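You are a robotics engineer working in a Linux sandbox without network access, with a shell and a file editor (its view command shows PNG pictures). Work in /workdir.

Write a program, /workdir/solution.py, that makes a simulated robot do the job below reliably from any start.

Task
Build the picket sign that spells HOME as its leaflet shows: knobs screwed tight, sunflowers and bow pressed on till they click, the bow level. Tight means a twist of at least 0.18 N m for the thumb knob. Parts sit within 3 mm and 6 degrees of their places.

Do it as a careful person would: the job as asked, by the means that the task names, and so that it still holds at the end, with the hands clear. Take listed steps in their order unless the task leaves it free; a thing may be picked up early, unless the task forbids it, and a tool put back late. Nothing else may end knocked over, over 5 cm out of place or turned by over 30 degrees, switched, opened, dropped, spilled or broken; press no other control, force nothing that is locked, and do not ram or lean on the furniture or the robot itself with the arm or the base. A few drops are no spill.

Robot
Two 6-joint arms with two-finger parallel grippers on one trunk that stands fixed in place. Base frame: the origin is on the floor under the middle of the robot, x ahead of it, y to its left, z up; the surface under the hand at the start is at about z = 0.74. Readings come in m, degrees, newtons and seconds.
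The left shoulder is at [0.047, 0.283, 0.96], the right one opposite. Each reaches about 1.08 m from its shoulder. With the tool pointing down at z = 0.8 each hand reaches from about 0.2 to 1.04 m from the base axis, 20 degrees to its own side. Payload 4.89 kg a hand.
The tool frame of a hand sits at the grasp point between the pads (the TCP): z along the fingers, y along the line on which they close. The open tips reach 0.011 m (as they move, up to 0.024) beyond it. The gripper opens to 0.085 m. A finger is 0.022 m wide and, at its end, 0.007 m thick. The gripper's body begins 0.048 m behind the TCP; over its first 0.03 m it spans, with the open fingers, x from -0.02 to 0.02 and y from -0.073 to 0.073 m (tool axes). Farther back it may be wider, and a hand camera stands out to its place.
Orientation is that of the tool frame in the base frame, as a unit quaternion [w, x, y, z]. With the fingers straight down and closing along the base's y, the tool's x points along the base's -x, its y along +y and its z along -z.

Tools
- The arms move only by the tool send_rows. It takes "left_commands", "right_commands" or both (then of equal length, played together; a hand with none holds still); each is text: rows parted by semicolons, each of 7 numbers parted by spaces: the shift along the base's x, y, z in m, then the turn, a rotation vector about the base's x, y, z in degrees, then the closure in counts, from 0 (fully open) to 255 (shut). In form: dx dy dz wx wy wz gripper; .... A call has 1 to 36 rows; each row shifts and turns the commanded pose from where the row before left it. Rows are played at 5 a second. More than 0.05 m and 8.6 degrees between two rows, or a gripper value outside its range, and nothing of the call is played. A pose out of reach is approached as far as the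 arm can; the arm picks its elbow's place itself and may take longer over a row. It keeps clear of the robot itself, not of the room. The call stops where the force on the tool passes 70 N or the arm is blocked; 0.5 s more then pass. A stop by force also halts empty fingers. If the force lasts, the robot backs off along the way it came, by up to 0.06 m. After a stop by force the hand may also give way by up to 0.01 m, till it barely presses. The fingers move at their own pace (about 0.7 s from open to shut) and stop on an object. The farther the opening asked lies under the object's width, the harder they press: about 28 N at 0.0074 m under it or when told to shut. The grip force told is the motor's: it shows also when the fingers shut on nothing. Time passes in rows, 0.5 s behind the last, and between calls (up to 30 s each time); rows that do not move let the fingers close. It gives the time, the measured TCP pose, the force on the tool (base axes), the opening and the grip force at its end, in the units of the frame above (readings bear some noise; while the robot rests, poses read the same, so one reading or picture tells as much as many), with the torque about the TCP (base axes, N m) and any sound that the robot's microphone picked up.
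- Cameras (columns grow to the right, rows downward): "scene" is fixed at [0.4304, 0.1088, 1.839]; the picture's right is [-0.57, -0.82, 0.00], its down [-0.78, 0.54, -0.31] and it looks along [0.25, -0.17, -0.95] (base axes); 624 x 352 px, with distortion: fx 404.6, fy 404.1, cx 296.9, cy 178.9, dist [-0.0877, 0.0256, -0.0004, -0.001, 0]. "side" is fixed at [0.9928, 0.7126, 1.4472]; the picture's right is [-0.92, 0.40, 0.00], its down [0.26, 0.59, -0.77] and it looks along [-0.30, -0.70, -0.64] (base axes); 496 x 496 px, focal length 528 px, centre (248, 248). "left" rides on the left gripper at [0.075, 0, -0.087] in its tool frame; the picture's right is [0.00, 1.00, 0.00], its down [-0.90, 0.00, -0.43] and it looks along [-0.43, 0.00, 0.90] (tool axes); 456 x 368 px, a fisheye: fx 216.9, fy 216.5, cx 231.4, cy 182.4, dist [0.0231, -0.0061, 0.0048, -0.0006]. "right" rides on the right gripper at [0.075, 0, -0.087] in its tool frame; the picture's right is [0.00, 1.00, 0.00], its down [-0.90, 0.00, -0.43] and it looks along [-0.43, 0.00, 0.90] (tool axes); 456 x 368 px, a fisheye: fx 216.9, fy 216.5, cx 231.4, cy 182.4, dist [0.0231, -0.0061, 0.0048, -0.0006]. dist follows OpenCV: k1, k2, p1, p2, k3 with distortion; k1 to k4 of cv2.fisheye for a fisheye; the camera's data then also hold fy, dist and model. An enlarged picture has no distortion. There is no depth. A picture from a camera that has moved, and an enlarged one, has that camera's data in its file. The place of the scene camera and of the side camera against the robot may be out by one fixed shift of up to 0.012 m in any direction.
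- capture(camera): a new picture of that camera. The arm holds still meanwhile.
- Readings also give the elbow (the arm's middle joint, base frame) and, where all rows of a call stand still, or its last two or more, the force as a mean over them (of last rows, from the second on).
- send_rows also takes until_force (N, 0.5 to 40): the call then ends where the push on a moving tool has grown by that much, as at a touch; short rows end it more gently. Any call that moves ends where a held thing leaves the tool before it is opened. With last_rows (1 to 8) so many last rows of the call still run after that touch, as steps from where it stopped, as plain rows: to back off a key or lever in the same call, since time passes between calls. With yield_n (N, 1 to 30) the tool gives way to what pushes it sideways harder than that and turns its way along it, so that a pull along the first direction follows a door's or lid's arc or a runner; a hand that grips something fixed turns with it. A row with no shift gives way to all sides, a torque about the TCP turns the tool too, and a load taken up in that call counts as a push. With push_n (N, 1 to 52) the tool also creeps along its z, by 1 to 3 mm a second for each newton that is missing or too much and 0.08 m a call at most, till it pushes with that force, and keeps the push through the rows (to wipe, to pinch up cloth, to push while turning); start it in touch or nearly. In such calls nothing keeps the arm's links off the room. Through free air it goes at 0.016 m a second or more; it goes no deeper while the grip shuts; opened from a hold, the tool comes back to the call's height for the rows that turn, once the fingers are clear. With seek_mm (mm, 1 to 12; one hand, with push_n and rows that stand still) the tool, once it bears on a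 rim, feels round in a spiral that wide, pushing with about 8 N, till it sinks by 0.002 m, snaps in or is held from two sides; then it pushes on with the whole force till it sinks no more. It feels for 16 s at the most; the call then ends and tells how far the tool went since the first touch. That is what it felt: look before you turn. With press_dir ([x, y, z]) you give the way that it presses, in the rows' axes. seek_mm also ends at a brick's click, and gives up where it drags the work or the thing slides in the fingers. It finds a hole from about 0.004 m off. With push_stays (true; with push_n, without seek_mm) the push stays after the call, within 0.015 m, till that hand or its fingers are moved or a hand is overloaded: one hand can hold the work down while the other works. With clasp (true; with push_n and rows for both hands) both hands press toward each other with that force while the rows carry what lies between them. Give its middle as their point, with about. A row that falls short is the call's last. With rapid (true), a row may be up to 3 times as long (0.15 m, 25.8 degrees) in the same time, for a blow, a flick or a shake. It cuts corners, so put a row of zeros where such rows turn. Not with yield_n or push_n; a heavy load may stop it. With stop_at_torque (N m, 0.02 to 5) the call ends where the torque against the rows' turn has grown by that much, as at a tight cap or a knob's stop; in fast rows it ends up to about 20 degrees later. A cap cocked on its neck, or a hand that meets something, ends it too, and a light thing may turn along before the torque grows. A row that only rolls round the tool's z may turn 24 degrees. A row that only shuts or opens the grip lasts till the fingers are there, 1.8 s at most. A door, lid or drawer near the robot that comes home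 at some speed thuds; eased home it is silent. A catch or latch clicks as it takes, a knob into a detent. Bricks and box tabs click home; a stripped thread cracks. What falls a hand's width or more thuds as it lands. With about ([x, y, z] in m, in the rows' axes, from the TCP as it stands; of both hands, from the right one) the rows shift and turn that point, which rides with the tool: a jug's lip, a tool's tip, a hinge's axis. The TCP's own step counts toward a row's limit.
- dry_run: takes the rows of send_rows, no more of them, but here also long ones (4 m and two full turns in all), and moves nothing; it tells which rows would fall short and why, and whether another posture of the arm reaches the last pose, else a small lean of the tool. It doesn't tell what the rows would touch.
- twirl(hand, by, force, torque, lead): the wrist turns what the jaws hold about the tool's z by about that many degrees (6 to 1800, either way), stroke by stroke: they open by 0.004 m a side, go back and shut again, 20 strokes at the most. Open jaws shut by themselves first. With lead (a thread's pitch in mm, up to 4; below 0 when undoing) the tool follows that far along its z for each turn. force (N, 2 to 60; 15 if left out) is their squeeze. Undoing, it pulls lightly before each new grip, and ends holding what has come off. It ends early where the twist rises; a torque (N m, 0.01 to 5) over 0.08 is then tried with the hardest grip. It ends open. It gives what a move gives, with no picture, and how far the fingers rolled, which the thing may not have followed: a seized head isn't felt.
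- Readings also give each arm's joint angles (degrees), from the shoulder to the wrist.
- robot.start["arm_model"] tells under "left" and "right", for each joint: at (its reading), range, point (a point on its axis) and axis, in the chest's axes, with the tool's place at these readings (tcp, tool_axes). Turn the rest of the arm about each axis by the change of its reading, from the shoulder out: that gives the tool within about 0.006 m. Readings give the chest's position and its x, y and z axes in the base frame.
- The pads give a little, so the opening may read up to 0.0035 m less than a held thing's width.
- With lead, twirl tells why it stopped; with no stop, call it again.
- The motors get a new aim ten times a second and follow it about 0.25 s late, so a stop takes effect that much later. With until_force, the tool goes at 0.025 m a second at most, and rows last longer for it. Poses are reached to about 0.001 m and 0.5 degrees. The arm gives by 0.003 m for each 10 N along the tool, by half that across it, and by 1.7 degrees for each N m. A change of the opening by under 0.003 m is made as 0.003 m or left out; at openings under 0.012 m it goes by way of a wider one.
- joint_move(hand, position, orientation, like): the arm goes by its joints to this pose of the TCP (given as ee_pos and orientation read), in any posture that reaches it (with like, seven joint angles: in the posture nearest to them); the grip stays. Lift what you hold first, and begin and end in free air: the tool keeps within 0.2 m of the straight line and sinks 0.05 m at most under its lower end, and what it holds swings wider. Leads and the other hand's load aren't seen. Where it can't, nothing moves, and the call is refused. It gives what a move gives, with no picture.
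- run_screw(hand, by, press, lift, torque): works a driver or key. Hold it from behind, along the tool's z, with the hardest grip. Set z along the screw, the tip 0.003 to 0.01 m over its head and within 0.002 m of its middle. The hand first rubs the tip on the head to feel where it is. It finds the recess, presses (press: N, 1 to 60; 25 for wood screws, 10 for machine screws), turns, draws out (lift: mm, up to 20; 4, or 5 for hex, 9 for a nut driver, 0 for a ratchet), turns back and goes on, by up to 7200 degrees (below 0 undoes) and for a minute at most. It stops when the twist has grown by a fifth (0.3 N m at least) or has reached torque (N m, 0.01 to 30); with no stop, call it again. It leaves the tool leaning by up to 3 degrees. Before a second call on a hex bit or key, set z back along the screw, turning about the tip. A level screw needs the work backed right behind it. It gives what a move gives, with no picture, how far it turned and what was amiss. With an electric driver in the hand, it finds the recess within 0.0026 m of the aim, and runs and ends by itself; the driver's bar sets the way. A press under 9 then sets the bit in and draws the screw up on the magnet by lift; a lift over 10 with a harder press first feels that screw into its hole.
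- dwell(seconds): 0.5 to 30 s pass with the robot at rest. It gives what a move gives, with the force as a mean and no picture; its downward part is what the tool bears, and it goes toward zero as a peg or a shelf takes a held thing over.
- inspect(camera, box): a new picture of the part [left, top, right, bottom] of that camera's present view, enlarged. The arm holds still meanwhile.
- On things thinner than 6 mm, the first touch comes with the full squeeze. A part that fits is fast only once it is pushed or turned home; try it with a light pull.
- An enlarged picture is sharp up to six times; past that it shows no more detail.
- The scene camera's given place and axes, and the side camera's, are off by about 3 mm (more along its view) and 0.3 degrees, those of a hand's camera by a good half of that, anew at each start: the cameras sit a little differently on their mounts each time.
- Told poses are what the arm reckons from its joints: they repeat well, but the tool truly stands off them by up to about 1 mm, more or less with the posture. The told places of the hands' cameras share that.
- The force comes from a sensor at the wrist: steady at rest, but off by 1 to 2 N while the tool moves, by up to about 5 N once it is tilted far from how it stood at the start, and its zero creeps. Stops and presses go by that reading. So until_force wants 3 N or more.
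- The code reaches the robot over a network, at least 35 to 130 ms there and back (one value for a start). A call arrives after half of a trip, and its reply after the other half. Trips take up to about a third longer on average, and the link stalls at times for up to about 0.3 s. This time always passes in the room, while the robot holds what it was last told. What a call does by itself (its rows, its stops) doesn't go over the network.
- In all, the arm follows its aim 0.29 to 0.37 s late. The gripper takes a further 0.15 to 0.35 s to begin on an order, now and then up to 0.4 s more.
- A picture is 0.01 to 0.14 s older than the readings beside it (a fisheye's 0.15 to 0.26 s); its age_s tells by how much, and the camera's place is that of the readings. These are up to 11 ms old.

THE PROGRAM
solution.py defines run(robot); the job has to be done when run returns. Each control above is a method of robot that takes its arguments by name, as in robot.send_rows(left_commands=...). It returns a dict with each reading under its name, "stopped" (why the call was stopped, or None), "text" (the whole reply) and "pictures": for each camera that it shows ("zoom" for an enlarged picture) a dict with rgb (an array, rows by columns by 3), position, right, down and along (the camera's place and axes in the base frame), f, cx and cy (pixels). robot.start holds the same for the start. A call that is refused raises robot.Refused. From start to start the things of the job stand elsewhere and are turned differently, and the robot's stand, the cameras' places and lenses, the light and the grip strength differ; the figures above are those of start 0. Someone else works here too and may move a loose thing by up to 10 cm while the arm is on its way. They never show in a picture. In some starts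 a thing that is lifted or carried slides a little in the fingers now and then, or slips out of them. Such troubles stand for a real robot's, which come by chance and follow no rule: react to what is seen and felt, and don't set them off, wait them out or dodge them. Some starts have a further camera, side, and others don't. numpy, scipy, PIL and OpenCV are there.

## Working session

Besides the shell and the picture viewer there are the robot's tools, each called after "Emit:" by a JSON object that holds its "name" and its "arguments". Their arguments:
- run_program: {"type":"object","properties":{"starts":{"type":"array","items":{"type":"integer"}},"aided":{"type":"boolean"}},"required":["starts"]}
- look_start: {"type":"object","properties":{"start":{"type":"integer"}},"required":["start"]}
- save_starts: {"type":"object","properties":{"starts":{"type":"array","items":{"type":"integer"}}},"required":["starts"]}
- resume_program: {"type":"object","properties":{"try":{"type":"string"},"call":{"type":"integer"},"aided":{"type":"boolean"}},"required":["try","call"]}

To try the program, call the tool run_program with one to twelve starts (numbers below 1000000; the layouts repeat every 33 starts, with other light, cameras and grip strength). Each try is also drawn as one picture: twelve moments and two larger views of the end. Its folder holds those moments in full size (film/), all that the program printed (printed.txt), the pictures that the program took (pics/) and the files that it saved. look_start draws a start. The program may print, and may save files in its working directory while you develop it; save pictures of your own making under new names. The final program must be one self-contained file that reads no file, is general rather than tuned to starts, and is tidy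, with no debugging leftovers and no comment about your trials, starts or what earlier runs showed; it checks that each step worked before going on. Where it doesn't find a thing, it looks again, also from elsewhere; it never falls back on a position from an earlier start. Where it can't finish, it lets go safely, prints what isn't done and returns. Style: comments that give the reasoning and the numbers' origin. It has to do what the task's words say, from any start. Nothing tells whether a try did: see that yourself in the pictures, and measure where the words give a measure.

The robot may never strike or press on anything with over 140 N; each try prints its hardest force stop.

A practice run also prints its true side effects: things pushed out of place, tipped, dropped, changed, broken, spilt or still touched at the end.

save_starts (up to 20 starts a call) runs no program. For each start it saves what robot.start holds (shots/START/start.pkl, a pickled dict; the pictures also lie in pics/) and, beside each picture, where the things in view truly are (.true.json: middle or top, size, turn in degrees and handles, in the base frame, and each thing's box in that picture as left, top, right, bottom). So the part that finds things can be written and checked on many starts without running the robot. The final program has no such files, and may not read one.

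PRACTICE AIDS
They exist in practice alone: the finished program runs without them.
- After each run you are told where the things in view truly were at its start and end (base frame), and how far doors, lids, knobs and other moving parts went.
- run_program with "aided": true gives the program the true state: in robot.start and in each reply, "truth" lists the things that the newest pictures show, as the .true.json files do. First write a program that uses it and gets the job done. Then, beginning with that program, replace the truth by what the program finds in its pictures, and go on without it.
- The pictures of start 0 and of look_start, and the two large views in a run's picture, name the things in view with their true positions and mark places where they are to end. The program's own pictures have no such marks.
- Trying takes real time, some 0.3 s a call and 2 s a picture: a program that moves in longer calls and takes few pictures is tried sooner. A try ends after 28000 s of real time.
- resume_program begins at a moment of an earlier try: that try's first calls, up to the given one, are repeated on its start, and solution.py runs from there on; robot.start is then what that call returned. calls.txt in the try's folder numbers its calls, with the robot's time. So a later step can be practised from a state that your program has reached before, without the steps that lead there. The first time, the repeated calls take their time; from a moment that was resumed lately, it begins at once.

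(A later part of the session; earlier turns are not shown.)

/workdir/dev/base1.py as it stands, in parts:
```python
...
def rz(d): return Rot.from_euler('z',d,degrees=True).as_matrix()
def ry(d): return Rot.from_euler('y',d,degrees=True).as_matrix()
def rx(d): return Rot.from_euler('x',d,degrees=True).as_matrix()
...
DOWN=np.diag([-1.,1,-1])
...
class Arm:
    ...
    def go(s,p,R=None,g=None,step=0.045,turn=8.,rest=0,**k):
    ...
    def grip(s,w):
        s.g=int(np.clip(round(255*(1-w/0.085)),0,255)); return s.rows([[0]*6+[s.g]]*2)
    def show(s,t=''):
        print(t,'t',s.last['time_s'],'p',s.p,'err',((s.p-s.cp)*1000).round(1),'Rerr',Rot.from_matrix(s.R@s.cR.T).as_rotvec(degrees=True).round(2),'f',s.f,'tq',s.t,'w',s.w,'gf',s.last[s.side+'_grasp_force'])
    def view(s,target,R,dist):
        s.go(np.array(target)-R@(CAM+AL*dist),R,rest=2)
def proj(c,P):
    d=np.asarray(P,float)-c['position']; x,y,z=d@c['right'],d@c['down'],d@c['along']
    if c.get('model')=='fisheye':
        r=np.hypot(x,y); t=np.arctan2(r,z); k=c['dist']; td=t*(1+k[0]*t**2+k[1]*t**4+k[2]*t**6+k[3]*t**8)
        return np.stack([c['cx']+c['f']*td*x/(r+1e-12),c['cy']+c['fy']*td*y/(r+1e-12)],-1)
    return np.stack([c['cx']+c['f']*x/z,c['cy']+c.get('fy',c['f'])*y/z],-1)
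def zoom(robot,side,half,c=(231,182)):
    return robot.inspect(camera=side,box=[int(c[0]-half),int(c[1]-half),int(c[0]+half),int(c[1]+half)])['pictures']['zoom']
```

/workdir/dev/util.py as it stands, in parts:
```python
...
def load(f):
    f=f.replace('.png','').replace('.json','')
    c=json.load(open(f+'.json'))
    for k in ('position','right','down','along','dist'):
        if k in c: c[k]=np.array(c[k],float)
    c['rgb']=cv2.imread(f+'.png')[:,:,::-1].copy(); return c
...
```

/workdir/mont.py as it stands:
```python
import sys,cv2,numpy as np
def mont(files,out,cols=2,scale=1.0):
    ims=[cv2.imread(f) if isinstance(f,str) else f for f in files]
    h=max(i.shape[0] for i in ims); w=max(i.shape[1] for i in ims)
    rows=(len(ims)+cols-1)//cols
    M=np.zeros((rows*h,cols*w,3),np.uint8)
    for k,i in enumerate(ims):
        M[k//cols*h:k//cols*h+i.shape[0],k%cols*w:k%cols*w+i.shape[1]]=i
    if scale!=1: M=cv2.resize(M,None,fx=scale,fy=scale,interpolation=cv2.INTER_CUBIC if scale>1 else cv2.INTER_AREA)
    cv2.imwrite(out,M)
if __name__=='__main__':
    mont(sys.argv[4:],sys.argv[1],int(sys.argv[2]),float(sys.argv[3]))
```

```bash
cd /workdir; ls runs; d=$(ls -d runs/* | tail -1); cat $d/printed.txt | cut -c1-330;  python3 mont.py m.png 4 1 $(ls $d/pics/*.png | grep -v /000_ | grep -v scene)
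```

```text
002_start0
003_start0
004_start0
005_start6
005_start8
left [0.56 0.05 1.03] (np.float64(0.729077531022012), np.float64(24.06070721467699), np.float64(-24.060707214676988)) [24.0, 17.3, 0.0, 86.5, 103.8, 89.9, 24.2]
left [0.56 0.36 1.03] (np.float64(0.6069580307003041), np.float64(-8.589016425298864), np.float64(8.589016425298864)) [-8.6, 1.2, 0.0, 105.6, 107.1, 90.0, -9.0]
left [0.8  0.4  1.03] (np.float64(0.8583477402617262), np.float64(-8.88072745474618), np.float64(8.88072745474618)) [-8.8, 34.3, 0.0, 61.2, 95.2, 90.2, -8.6]
left [0.8  0.33 1.03] (np.float64(0.8641283658998252), np.float64(86.5787720400527), np.float64(3.4212279599472932)) [-3.5, 34.9, 0.0, 60.4, 95.3, 89.9, 86.5]
left [0.72 0.12 1.03] (np.float64(0.8413450135863967), np.float64(103.79261804999463), np.float64(-13.792618049994639)) [13.8, 31.7, 0.0, 65.6, 97.3, 90.1, 103.8]
right [ 0.56 -0.1   1.03] (np.float64(0.6989892193774987), np.float64(-19.57350895708532), np.float64(19.57350895708532)) [19.7, 13.6, 0.0, 91.3, 104.7, 90.2, 19.7]
right [ 0.56 -0.41  1.03] (np.float64(0.6035219457213922), np.float64(14.396340274148386), np.float64(-14.396340274148386)) [-14.5, 0.9, 0.0, 105.7, 106.6, 89.8, -14.6]
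right [ 0.8  -0.45  1.03] (np.float64(0.858724085051179), np.float64(12.745608119494646), np.float64(-12.745608119494646)) [-12.8, 34.1, 0.0, 61.8, 95.9, 90.0, -12.8]
right [ 0.8  -0.38  1.03] (np.float64(0.8592507381974995), np.float64(-82.67670004554202), np.float64(-7.323299954457973)) [-7.3, 34.2, 0.0, 61.6, 95.9, 90.0, 83.0]
right [ 0.72 -0.17  1.03] (np.float64(0.8200763188383755), np.float64(-99.8011332407367), np.float64(9.801133240736716)) [9.8, 28.8, 0.0, 70.1, 98.9, 90.0, 100.0]
real 14.330361604690552
```

View /workdir/m.png

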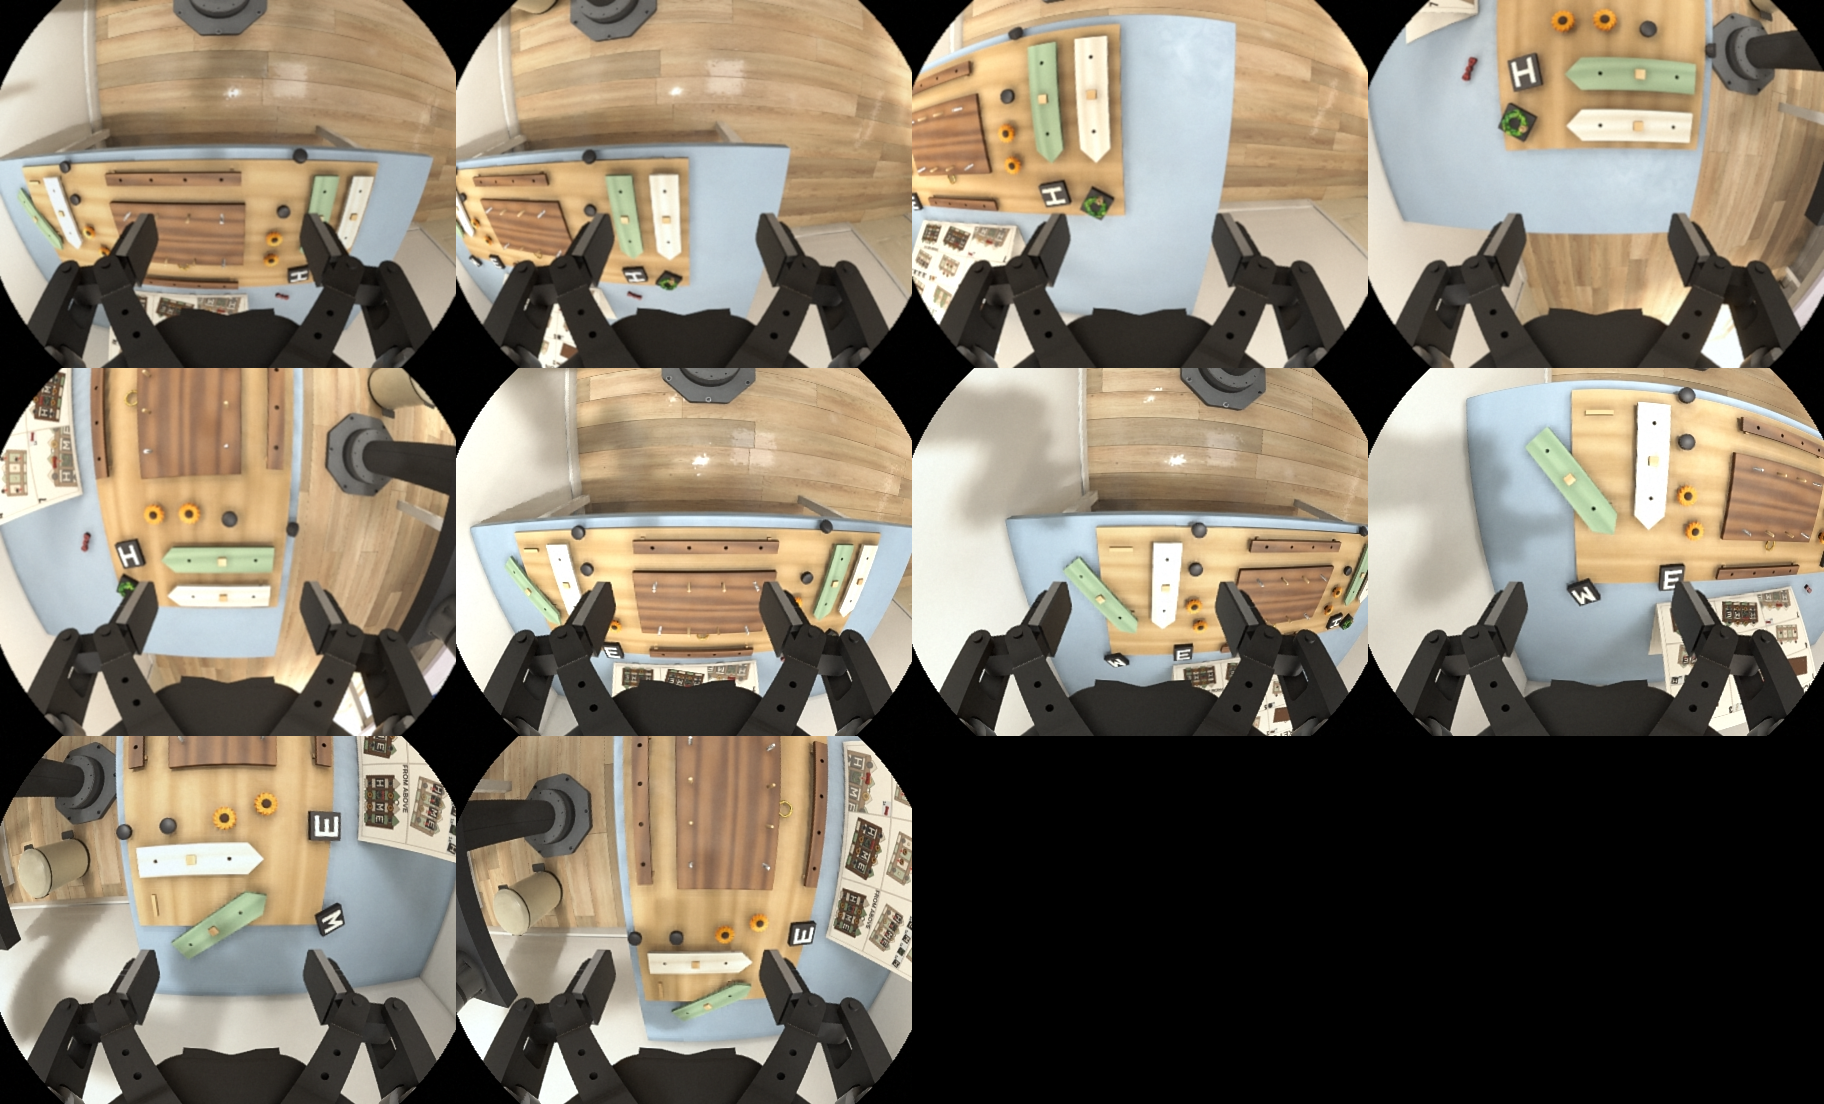

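```bash
cd /workdir; cat >> dev/base1.py <<'E'
import sys
LOG=open('log.txt','w')
def print(*a):
    LOG.write(' '.join(str(x) for x in a)+'\n'); LOG.flush()
def zat(robot,c0,cam,P,rad):
    c=dict(c0); u=proj(c,P); h=c['f']*rad/np.linalg.norm(P-c['position'])
    return robot.inspect(camera=cam,box=[int(u[0]-h),int(u[1]-h),int(u[0]+h),int(u[1]+h)])['pictures']['zoom']
E
cat dev/base1.py > solution.py; cat >> solution.py <<'E'
def run(robot):
    L=Arm(robot,'left'); Rr=Arm(robot,'right')
    Rr.go([0.45,-0.5,1.05],DOWN)
    B=np.array([0.6865,-0.015,0.775])
    for yaw in (0,90,150,-90,-170):
        R=rz(yaw)@DOWN
        L.go(B+rz(yaw)@[0.03,0,0]+[0,0,0.13],R,rest=2); zoom(robot,'left',135,(231,140))
    for yaw,t in ((0,-20),(90,-20),(-90,-20)):
        L.view(B,rz(yaw)@DOWN@ry(t),0.3); zoom(robot,'left',110)
    for name,t,half in [('knob',[0.613,0.221,0.758],30),('sun',[0.69,0.195,0.759],34),('wreath',[0.82,0.37,0.765],50),('bow',[0.865,0.175,0.755],36),('H',[0.877,0.279,0.76],50),('picket',[0.646,0.285,0.765],135)]:
        for yaw,tt in ((0,10),(90,-35)):
            L.view(t,rz(yaw)@DOWN@ry(tt),0.19); zoom(robot,'left',half)
            L.go(L.p+[0,0,0.03])
    side=robot.start['pictures']['side']
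    for name,t,w,yaw in [('knob',[0.613,0.221,0.767],0.027,0),('sun',[0.69,0.195,0.77],0.037,0),('wreath',[0.82,0.37,0.765],0.05,0)]:
        t=np.array(t); R=rz(yaw)@DOWN
        L.go(t+[0,0,0.08],R,g=int(255*(1-(w+0.014)/0.085))); L.go(t+[0,0,0.0125],R,rest=1,step=0.02); L.grip(0); L.show('grip '+name)
        L.go(t+[0,0,0.08],R,rest=2); zoom(robot,'left',60,(231,215)); 
        P=np.array([0.66,0.38,1.0])
        L.go(P,R)
        for RR in (rz(45)@rx(85)@rz(-45)@DOWN, rx(45)@DOWN):
            L.go(P,RR,rest=2); zat(robot,side,'side',L.p+L.R[:,2]*0.02,0.042)
        L.go(P,R); L.go(t+[0,0,0.08],R); L.go(t+[0,0,0.0125],R,step=0.02); L.grip(w+0.014); L.go(t+[0,0,0.08],R)
    L.go([0.5,0.45,1.0],DOWN)
    for name,t,half in [('M',[0.843,-0.289,0.765],50),('E',[0.901,-0.382,0.76],50)]:
        Rr.view(t,DOWN@ry(-5),0.19); zoom(robot,'right',half)
E
```

```text
(no output)
```

Emit:
{"name": "run_program", "arguments": {"starts": [0]}}

```text
start 0: the program ran to its end; ended at 176 s after 103 calls; force stops 0; side effects: none; picture: runs/006_start0/film.png
truly, at the start (base frame, m): sign back middle [0.7, -0.015, 0.769], turned -90.0 degrees; white picket middle [0.646, 0.37, 0.765], turned -90.0 degrees; green picket middle [0.646, 0.285, 0.765], turned -90.0 degrees; white picket middle [0.646, -0.315, 0.765], turned -90.0 degrees; green picket middle [0.646, -0.4, 0.765], turned -90.0 degrees; cross rail middle [0.547, -0.015, 0.761], turned -90.0 degrees; cross rail middle [0.85, -0.015, 0.761], turned -90.0 degrees; letter h plaque middle [0.877, 0.279, 0.757], turned 34.0 degrees; wreath plaque middle [0.82, 0.37, 0.765], turned -90.0 degrees; letter m plaque middle [0.843, -0.289, 0.757], turned -79.0 degrees; letter e plaque middle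 [0.901, -0.382, 0.753], turned -111.0 degrees; thumb knob middle [0.546, 0.159, 0.758], turned -160.0 degrees; sunflower button middle [0.69, 0.195, 0.759], turned -90.0 degrees; thumb knob middle [0.613, 0.221, 0.758], turned -156.0 degrees; sunflower button middle [0.755, 0.195, 0.759], turned -90.0 degrees; thumb knob middle [0.538, -0.21, 0.758], turned -124.0 degrees
truly, at the end (base frame, m): sign back middle [0.7, -0.015, 0.769], turned -90.0 degrees; white picket middle [0.647, 0.37, 0.765], turned -90.0 degrees; green picket middle [0.647, 0.285, 0.765], turned -90.0 degrees; white picket middle [0.647, -0.315, 0.765], turned -90.0 degrees; green picket middle [0.646, -0.4, 0.765], turned -90.0 degrees; cross rail middle [0.547, -0.015, 0.761], turned -90.0 degrees; cross rail middle [0.85, -0.015, 0.761], turned -90.0 degrees; letter h plaque middle [0.877, 0.279, 0.757], turned 34.0 degrees; wreath plaque middle [0.821, 0.37, 0.765], turned -90.0 degrees; letter m plaque middle [0.843, -0.289, 0.757], turned -79.0 degrees; letter e plaque middle [0.901, -0.382, 0.753], turned -111.0 degrees; thumb knob middle [0.546, 0.159, 0.758], turned -160.0 degrees; sunflower button middle [0.638, 0.174, 0.759], turned -92.0 degrees; thumb knob middle [0.613, 0.221, 0.758], turned -157.0 degrees; sunflower button middle [0.755, 0.195, 0.759], turned -90.0 degrees; thumb knob middle [0.538, -0.21, 0.758], turned -124.0 degrees
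```

```bash
cd /workdir; d=$(ls -d runs/* | tail -1); ls $d; cat $d/log.txt | cut -c1-250; ls $d/pics/*zoom.png | xargs -n1 basename | tr '\n' ' '; python3 mont.py m.png 4 1 $(ls $d/pics/*zoom.png | sed -n '9,20p'); python3 mont.py m2.png 4 0.9 $(ls $d/pics/*zoom.png | sed -n '21,31p')
```

```text
calls.txt
film
film.png
log.txt
pics
printed.txt
solution.py
grip knob t 101.7 p [0.6128 0.2203 0.7795] err [-0.2 -0.7  0. ] Rerr [0.   0.23 0.  ] f [ 0.  -0.4  0.2] tq [0.07 0.01 0.  ] w 0.0268 gf 27.8
grip sun t 124.6 p [0.6903 0.1947 0.7824] err [ 0.3 -0.3 -0.1] Rerr [0.11 0.11 0.11] f [ 0.  -0.2  0. ] tq [ 0.05 -0.01  0.01] w 0.0 gf 19.4
grip wreath t 148.3 p [0.8191 0.3694 0.7777] err [-0.9 -0.6  0.2] Rerr [ 0.34  0.34 -0.11] f [ 0.4 -0.3 -0.1] tq [0.08 0.09 0.01] w 0.05 gf 28.0
004_zoom.png 006_zoom.png 009_zoom.png 012_zoom.png 014_zoom.png 017_zoom.png 019_zoom.png 022_zoom.png 024_zoom.png 028_zoom.png 031_zoom.png 035_zoom.png 039_zoom.png 042_zoom.png 046_zoom.png 050_zoom.png 053_zoom.png 057_zoom.png 061_zoom.png 065_zoom.png 072_zoom.png 076_zoom.png 078_zoom.png 090_zoom.png 094_zoom.png 096_zoom.png 108_zoom.png 112_zoom.png 114_zoom.png 123_zoom.png 126_zoom.png 
```

View /workdir/m.png

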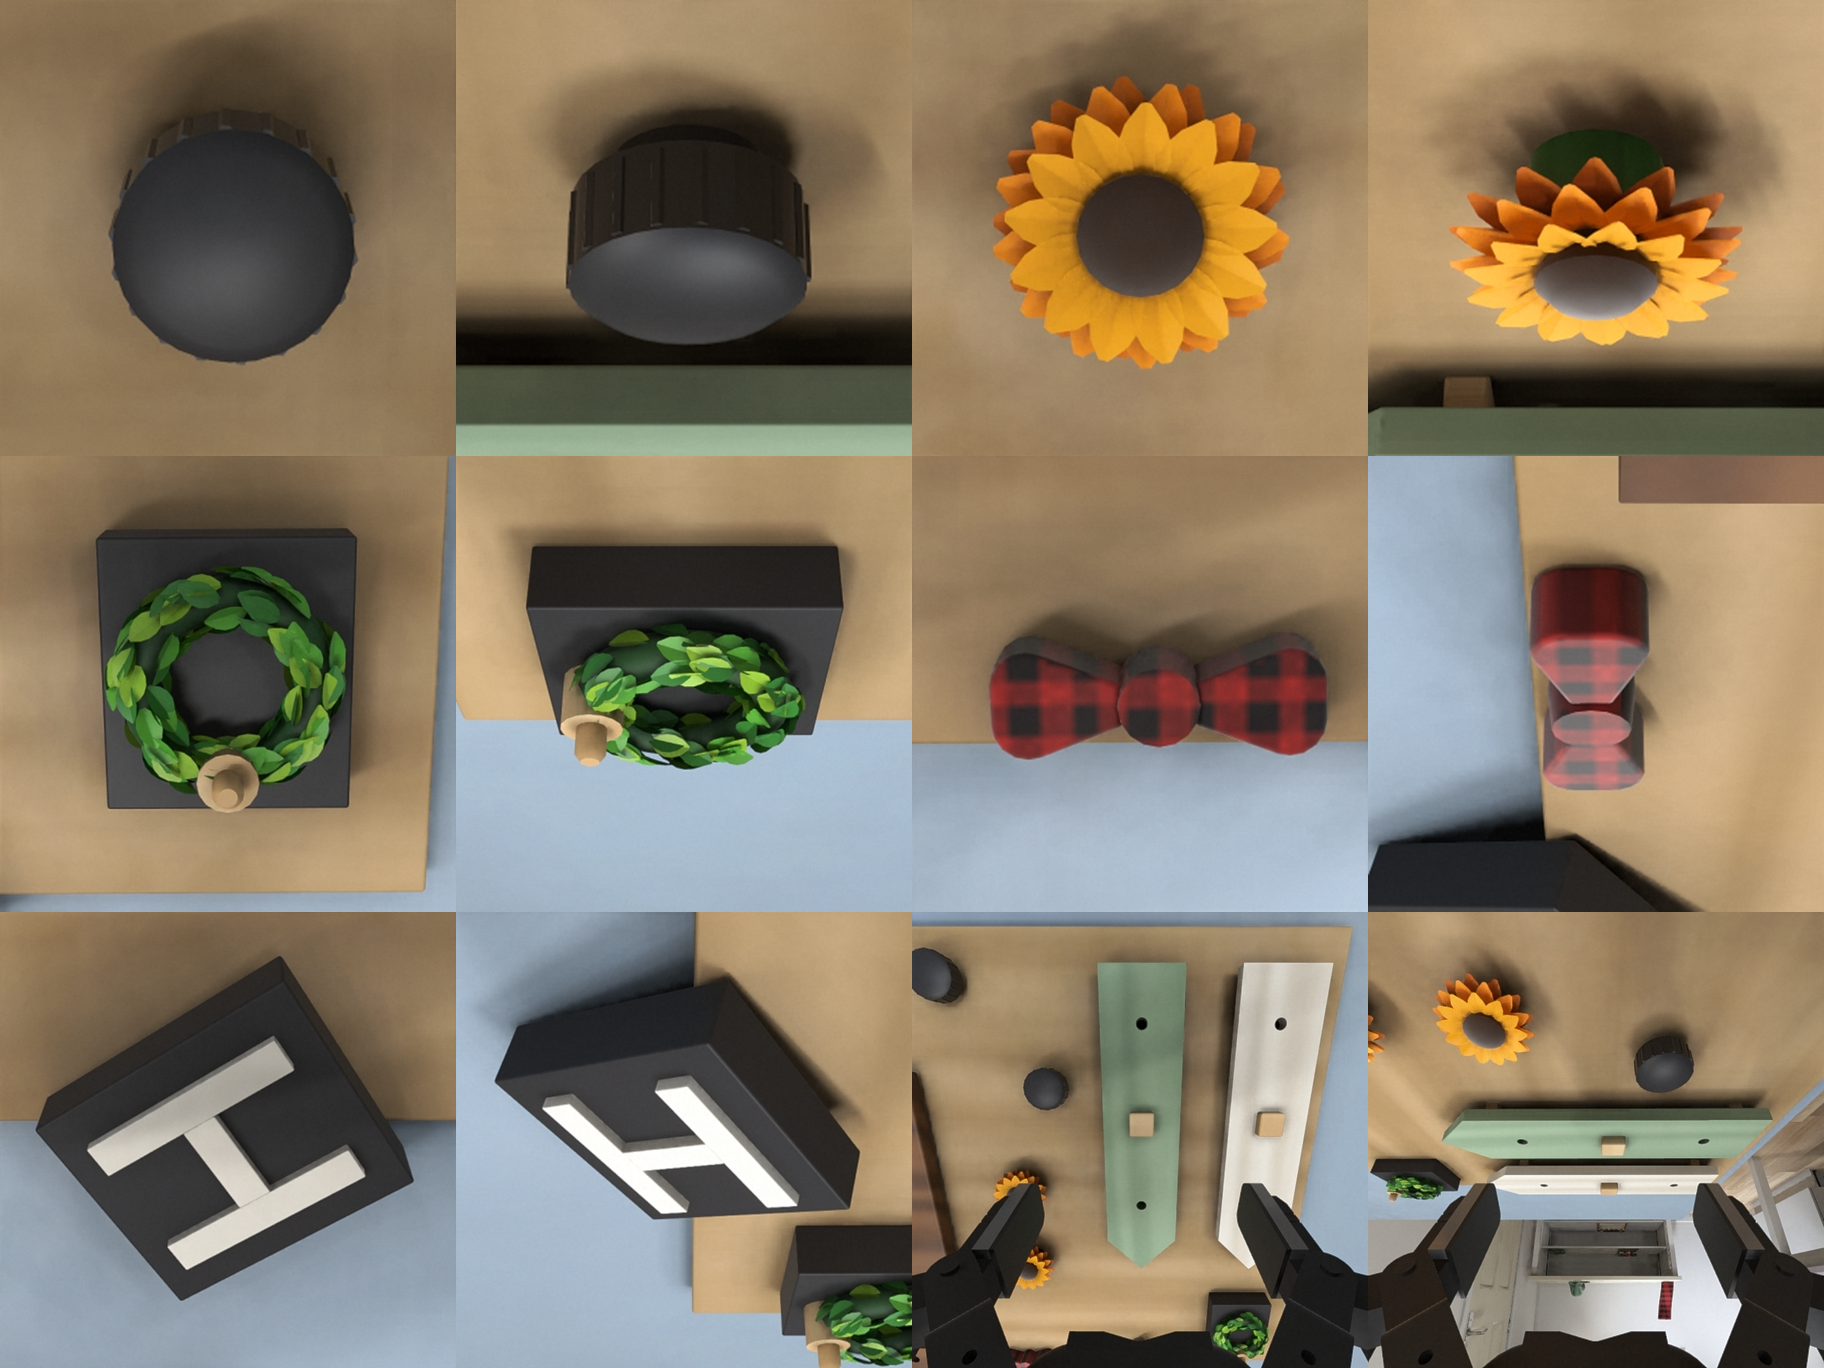

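View /workdir/m2.png

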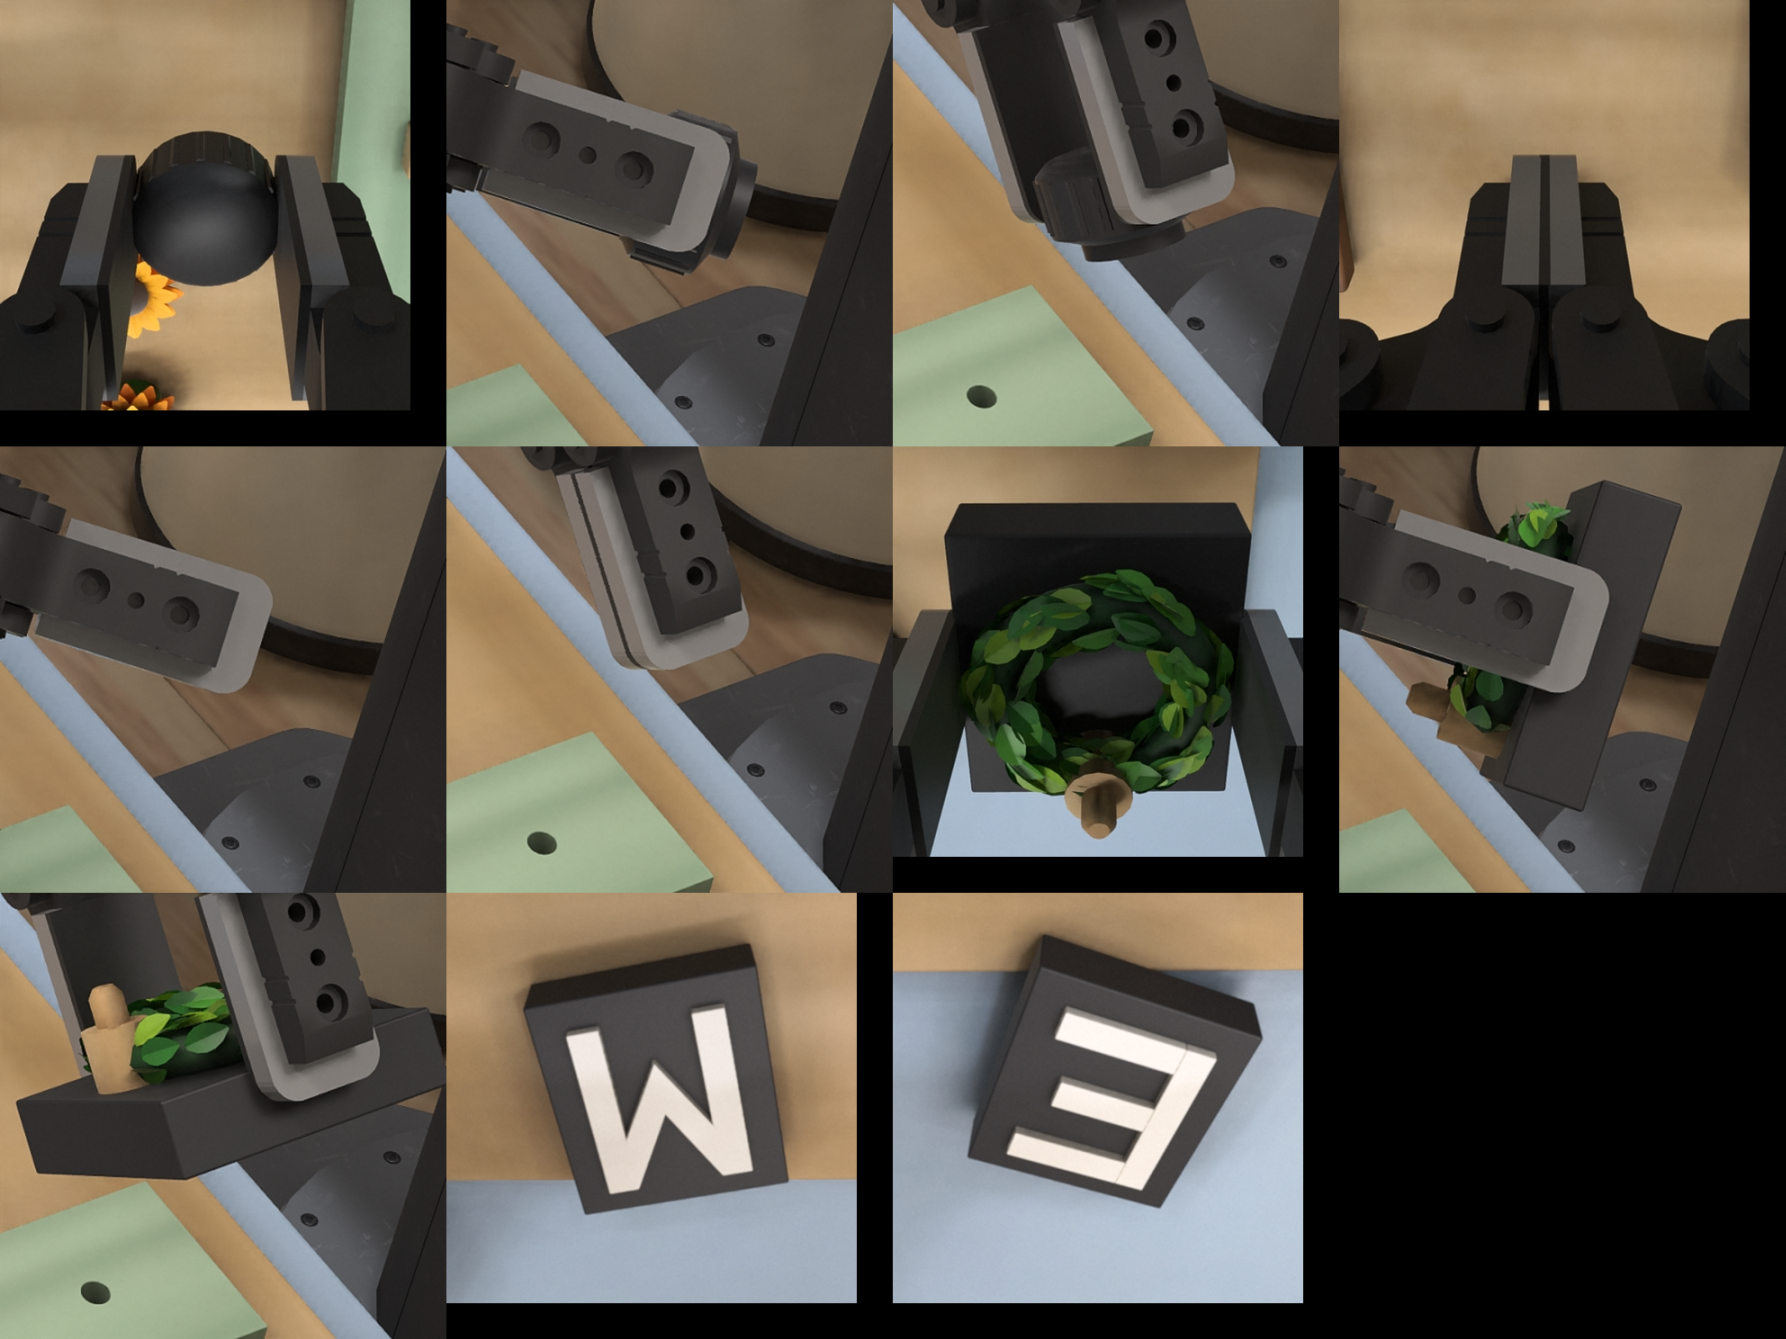

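```bash
cd /workdir; d=runs/006_start0; ls $d/film; sed -n '66,78p' $d/calls.txt | cut -c1-100; python3 mont.py m.png 2 0.8 $(ls $d/film/* | sed -n '8,9p'); python3 - <<'E'
import pickle,numpy as np
from scipy.spatial.transform import Rotation as Rot
np.set_printoptions(precision=2,suppress=True,linewidth=200)
for s in range(6):
    d=pickle.load(open(f'shots/{s}/start.pkl','rb'))
    o=[]
    for h in ('left','right'):
        m=d['arm_model'][h]; R=np.array(m['tool_axes']).T; c=d['pictures'][h]
        o+=[R.T@(c['position']-d[h+'_ee_pos'])*1000, R.T@c['along']*100,R.T@c['right']*100]
    print(s,*o)
E
```

```text
00_0s.png
01_12s.png
02_28s.png
03_52s.png
04_66s.png
05_80s.png
06_94s.png
07_108s.png
08_123s.png
09_148s.png
10_167s.png
11_176s.png
66 116.7 s send_rows
67 118.2 s send_rows
68 119.3 s send_rows
69 121.0 s send_rows
70 122.7 s send_rows
71 124.6 s send_rows
72 126.2 s send_rows
73 126.3 s inspect
74 128.2 s send_rows
75 131.5 s send_rows
76 131.7 s inspect
77 134.4 s send_rows
78 134.5 s inspect
0 [ 74.38  -0.7  -86.81] [-42.96   0.07  90.3 ] [ -0.01 100.    -0.09] [ 75.74   0.98 -87.46] [-42.97   0.08  90.3 ] [  0.01 100.    -0.09]
1 [ 74.69  -1.51 -86.7 ] [-43.01   0.22  90.28] [  0.27 100.    -0.11] [ 75.44   1.19 -87.36] [-43.03   0.21  90.27] [  0.26 100.    -0.11]
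2 [ 74.79  -1.48 -86.63] [-42.79   0.05  90.38] [ -0.02 100.    -0.07] [ 75.3    1.23 -87.38] [-42.79   0.06  90.38] [ -0.03 100.    -0.08]
3 [ 76.32   1.26 -86.78] [-43.01   0.14  90.28] [  0.18 100.    -0.06] [ 74.18  -0.92 -87.61] [-43.     0.09  90.28] [  0.15 100.    -0.04]
4 [ 74.86  -1.22 -86.74] [-43.02  -0.05  90.27] [  0.25 100.     0.17] [ 75.48   1.02 -87.52] [-43.02  -0.06  90.28] [  0.21 100.     0.16]
5 [ 73.91   1.02 -86.91] [-42.91   0.08  90.32] [ -0.   100.    -0.09] [ 76.26  -0.89 -87.12] [-42.89   0.05  90.34] [ -0.02 100.    -0.06]
```

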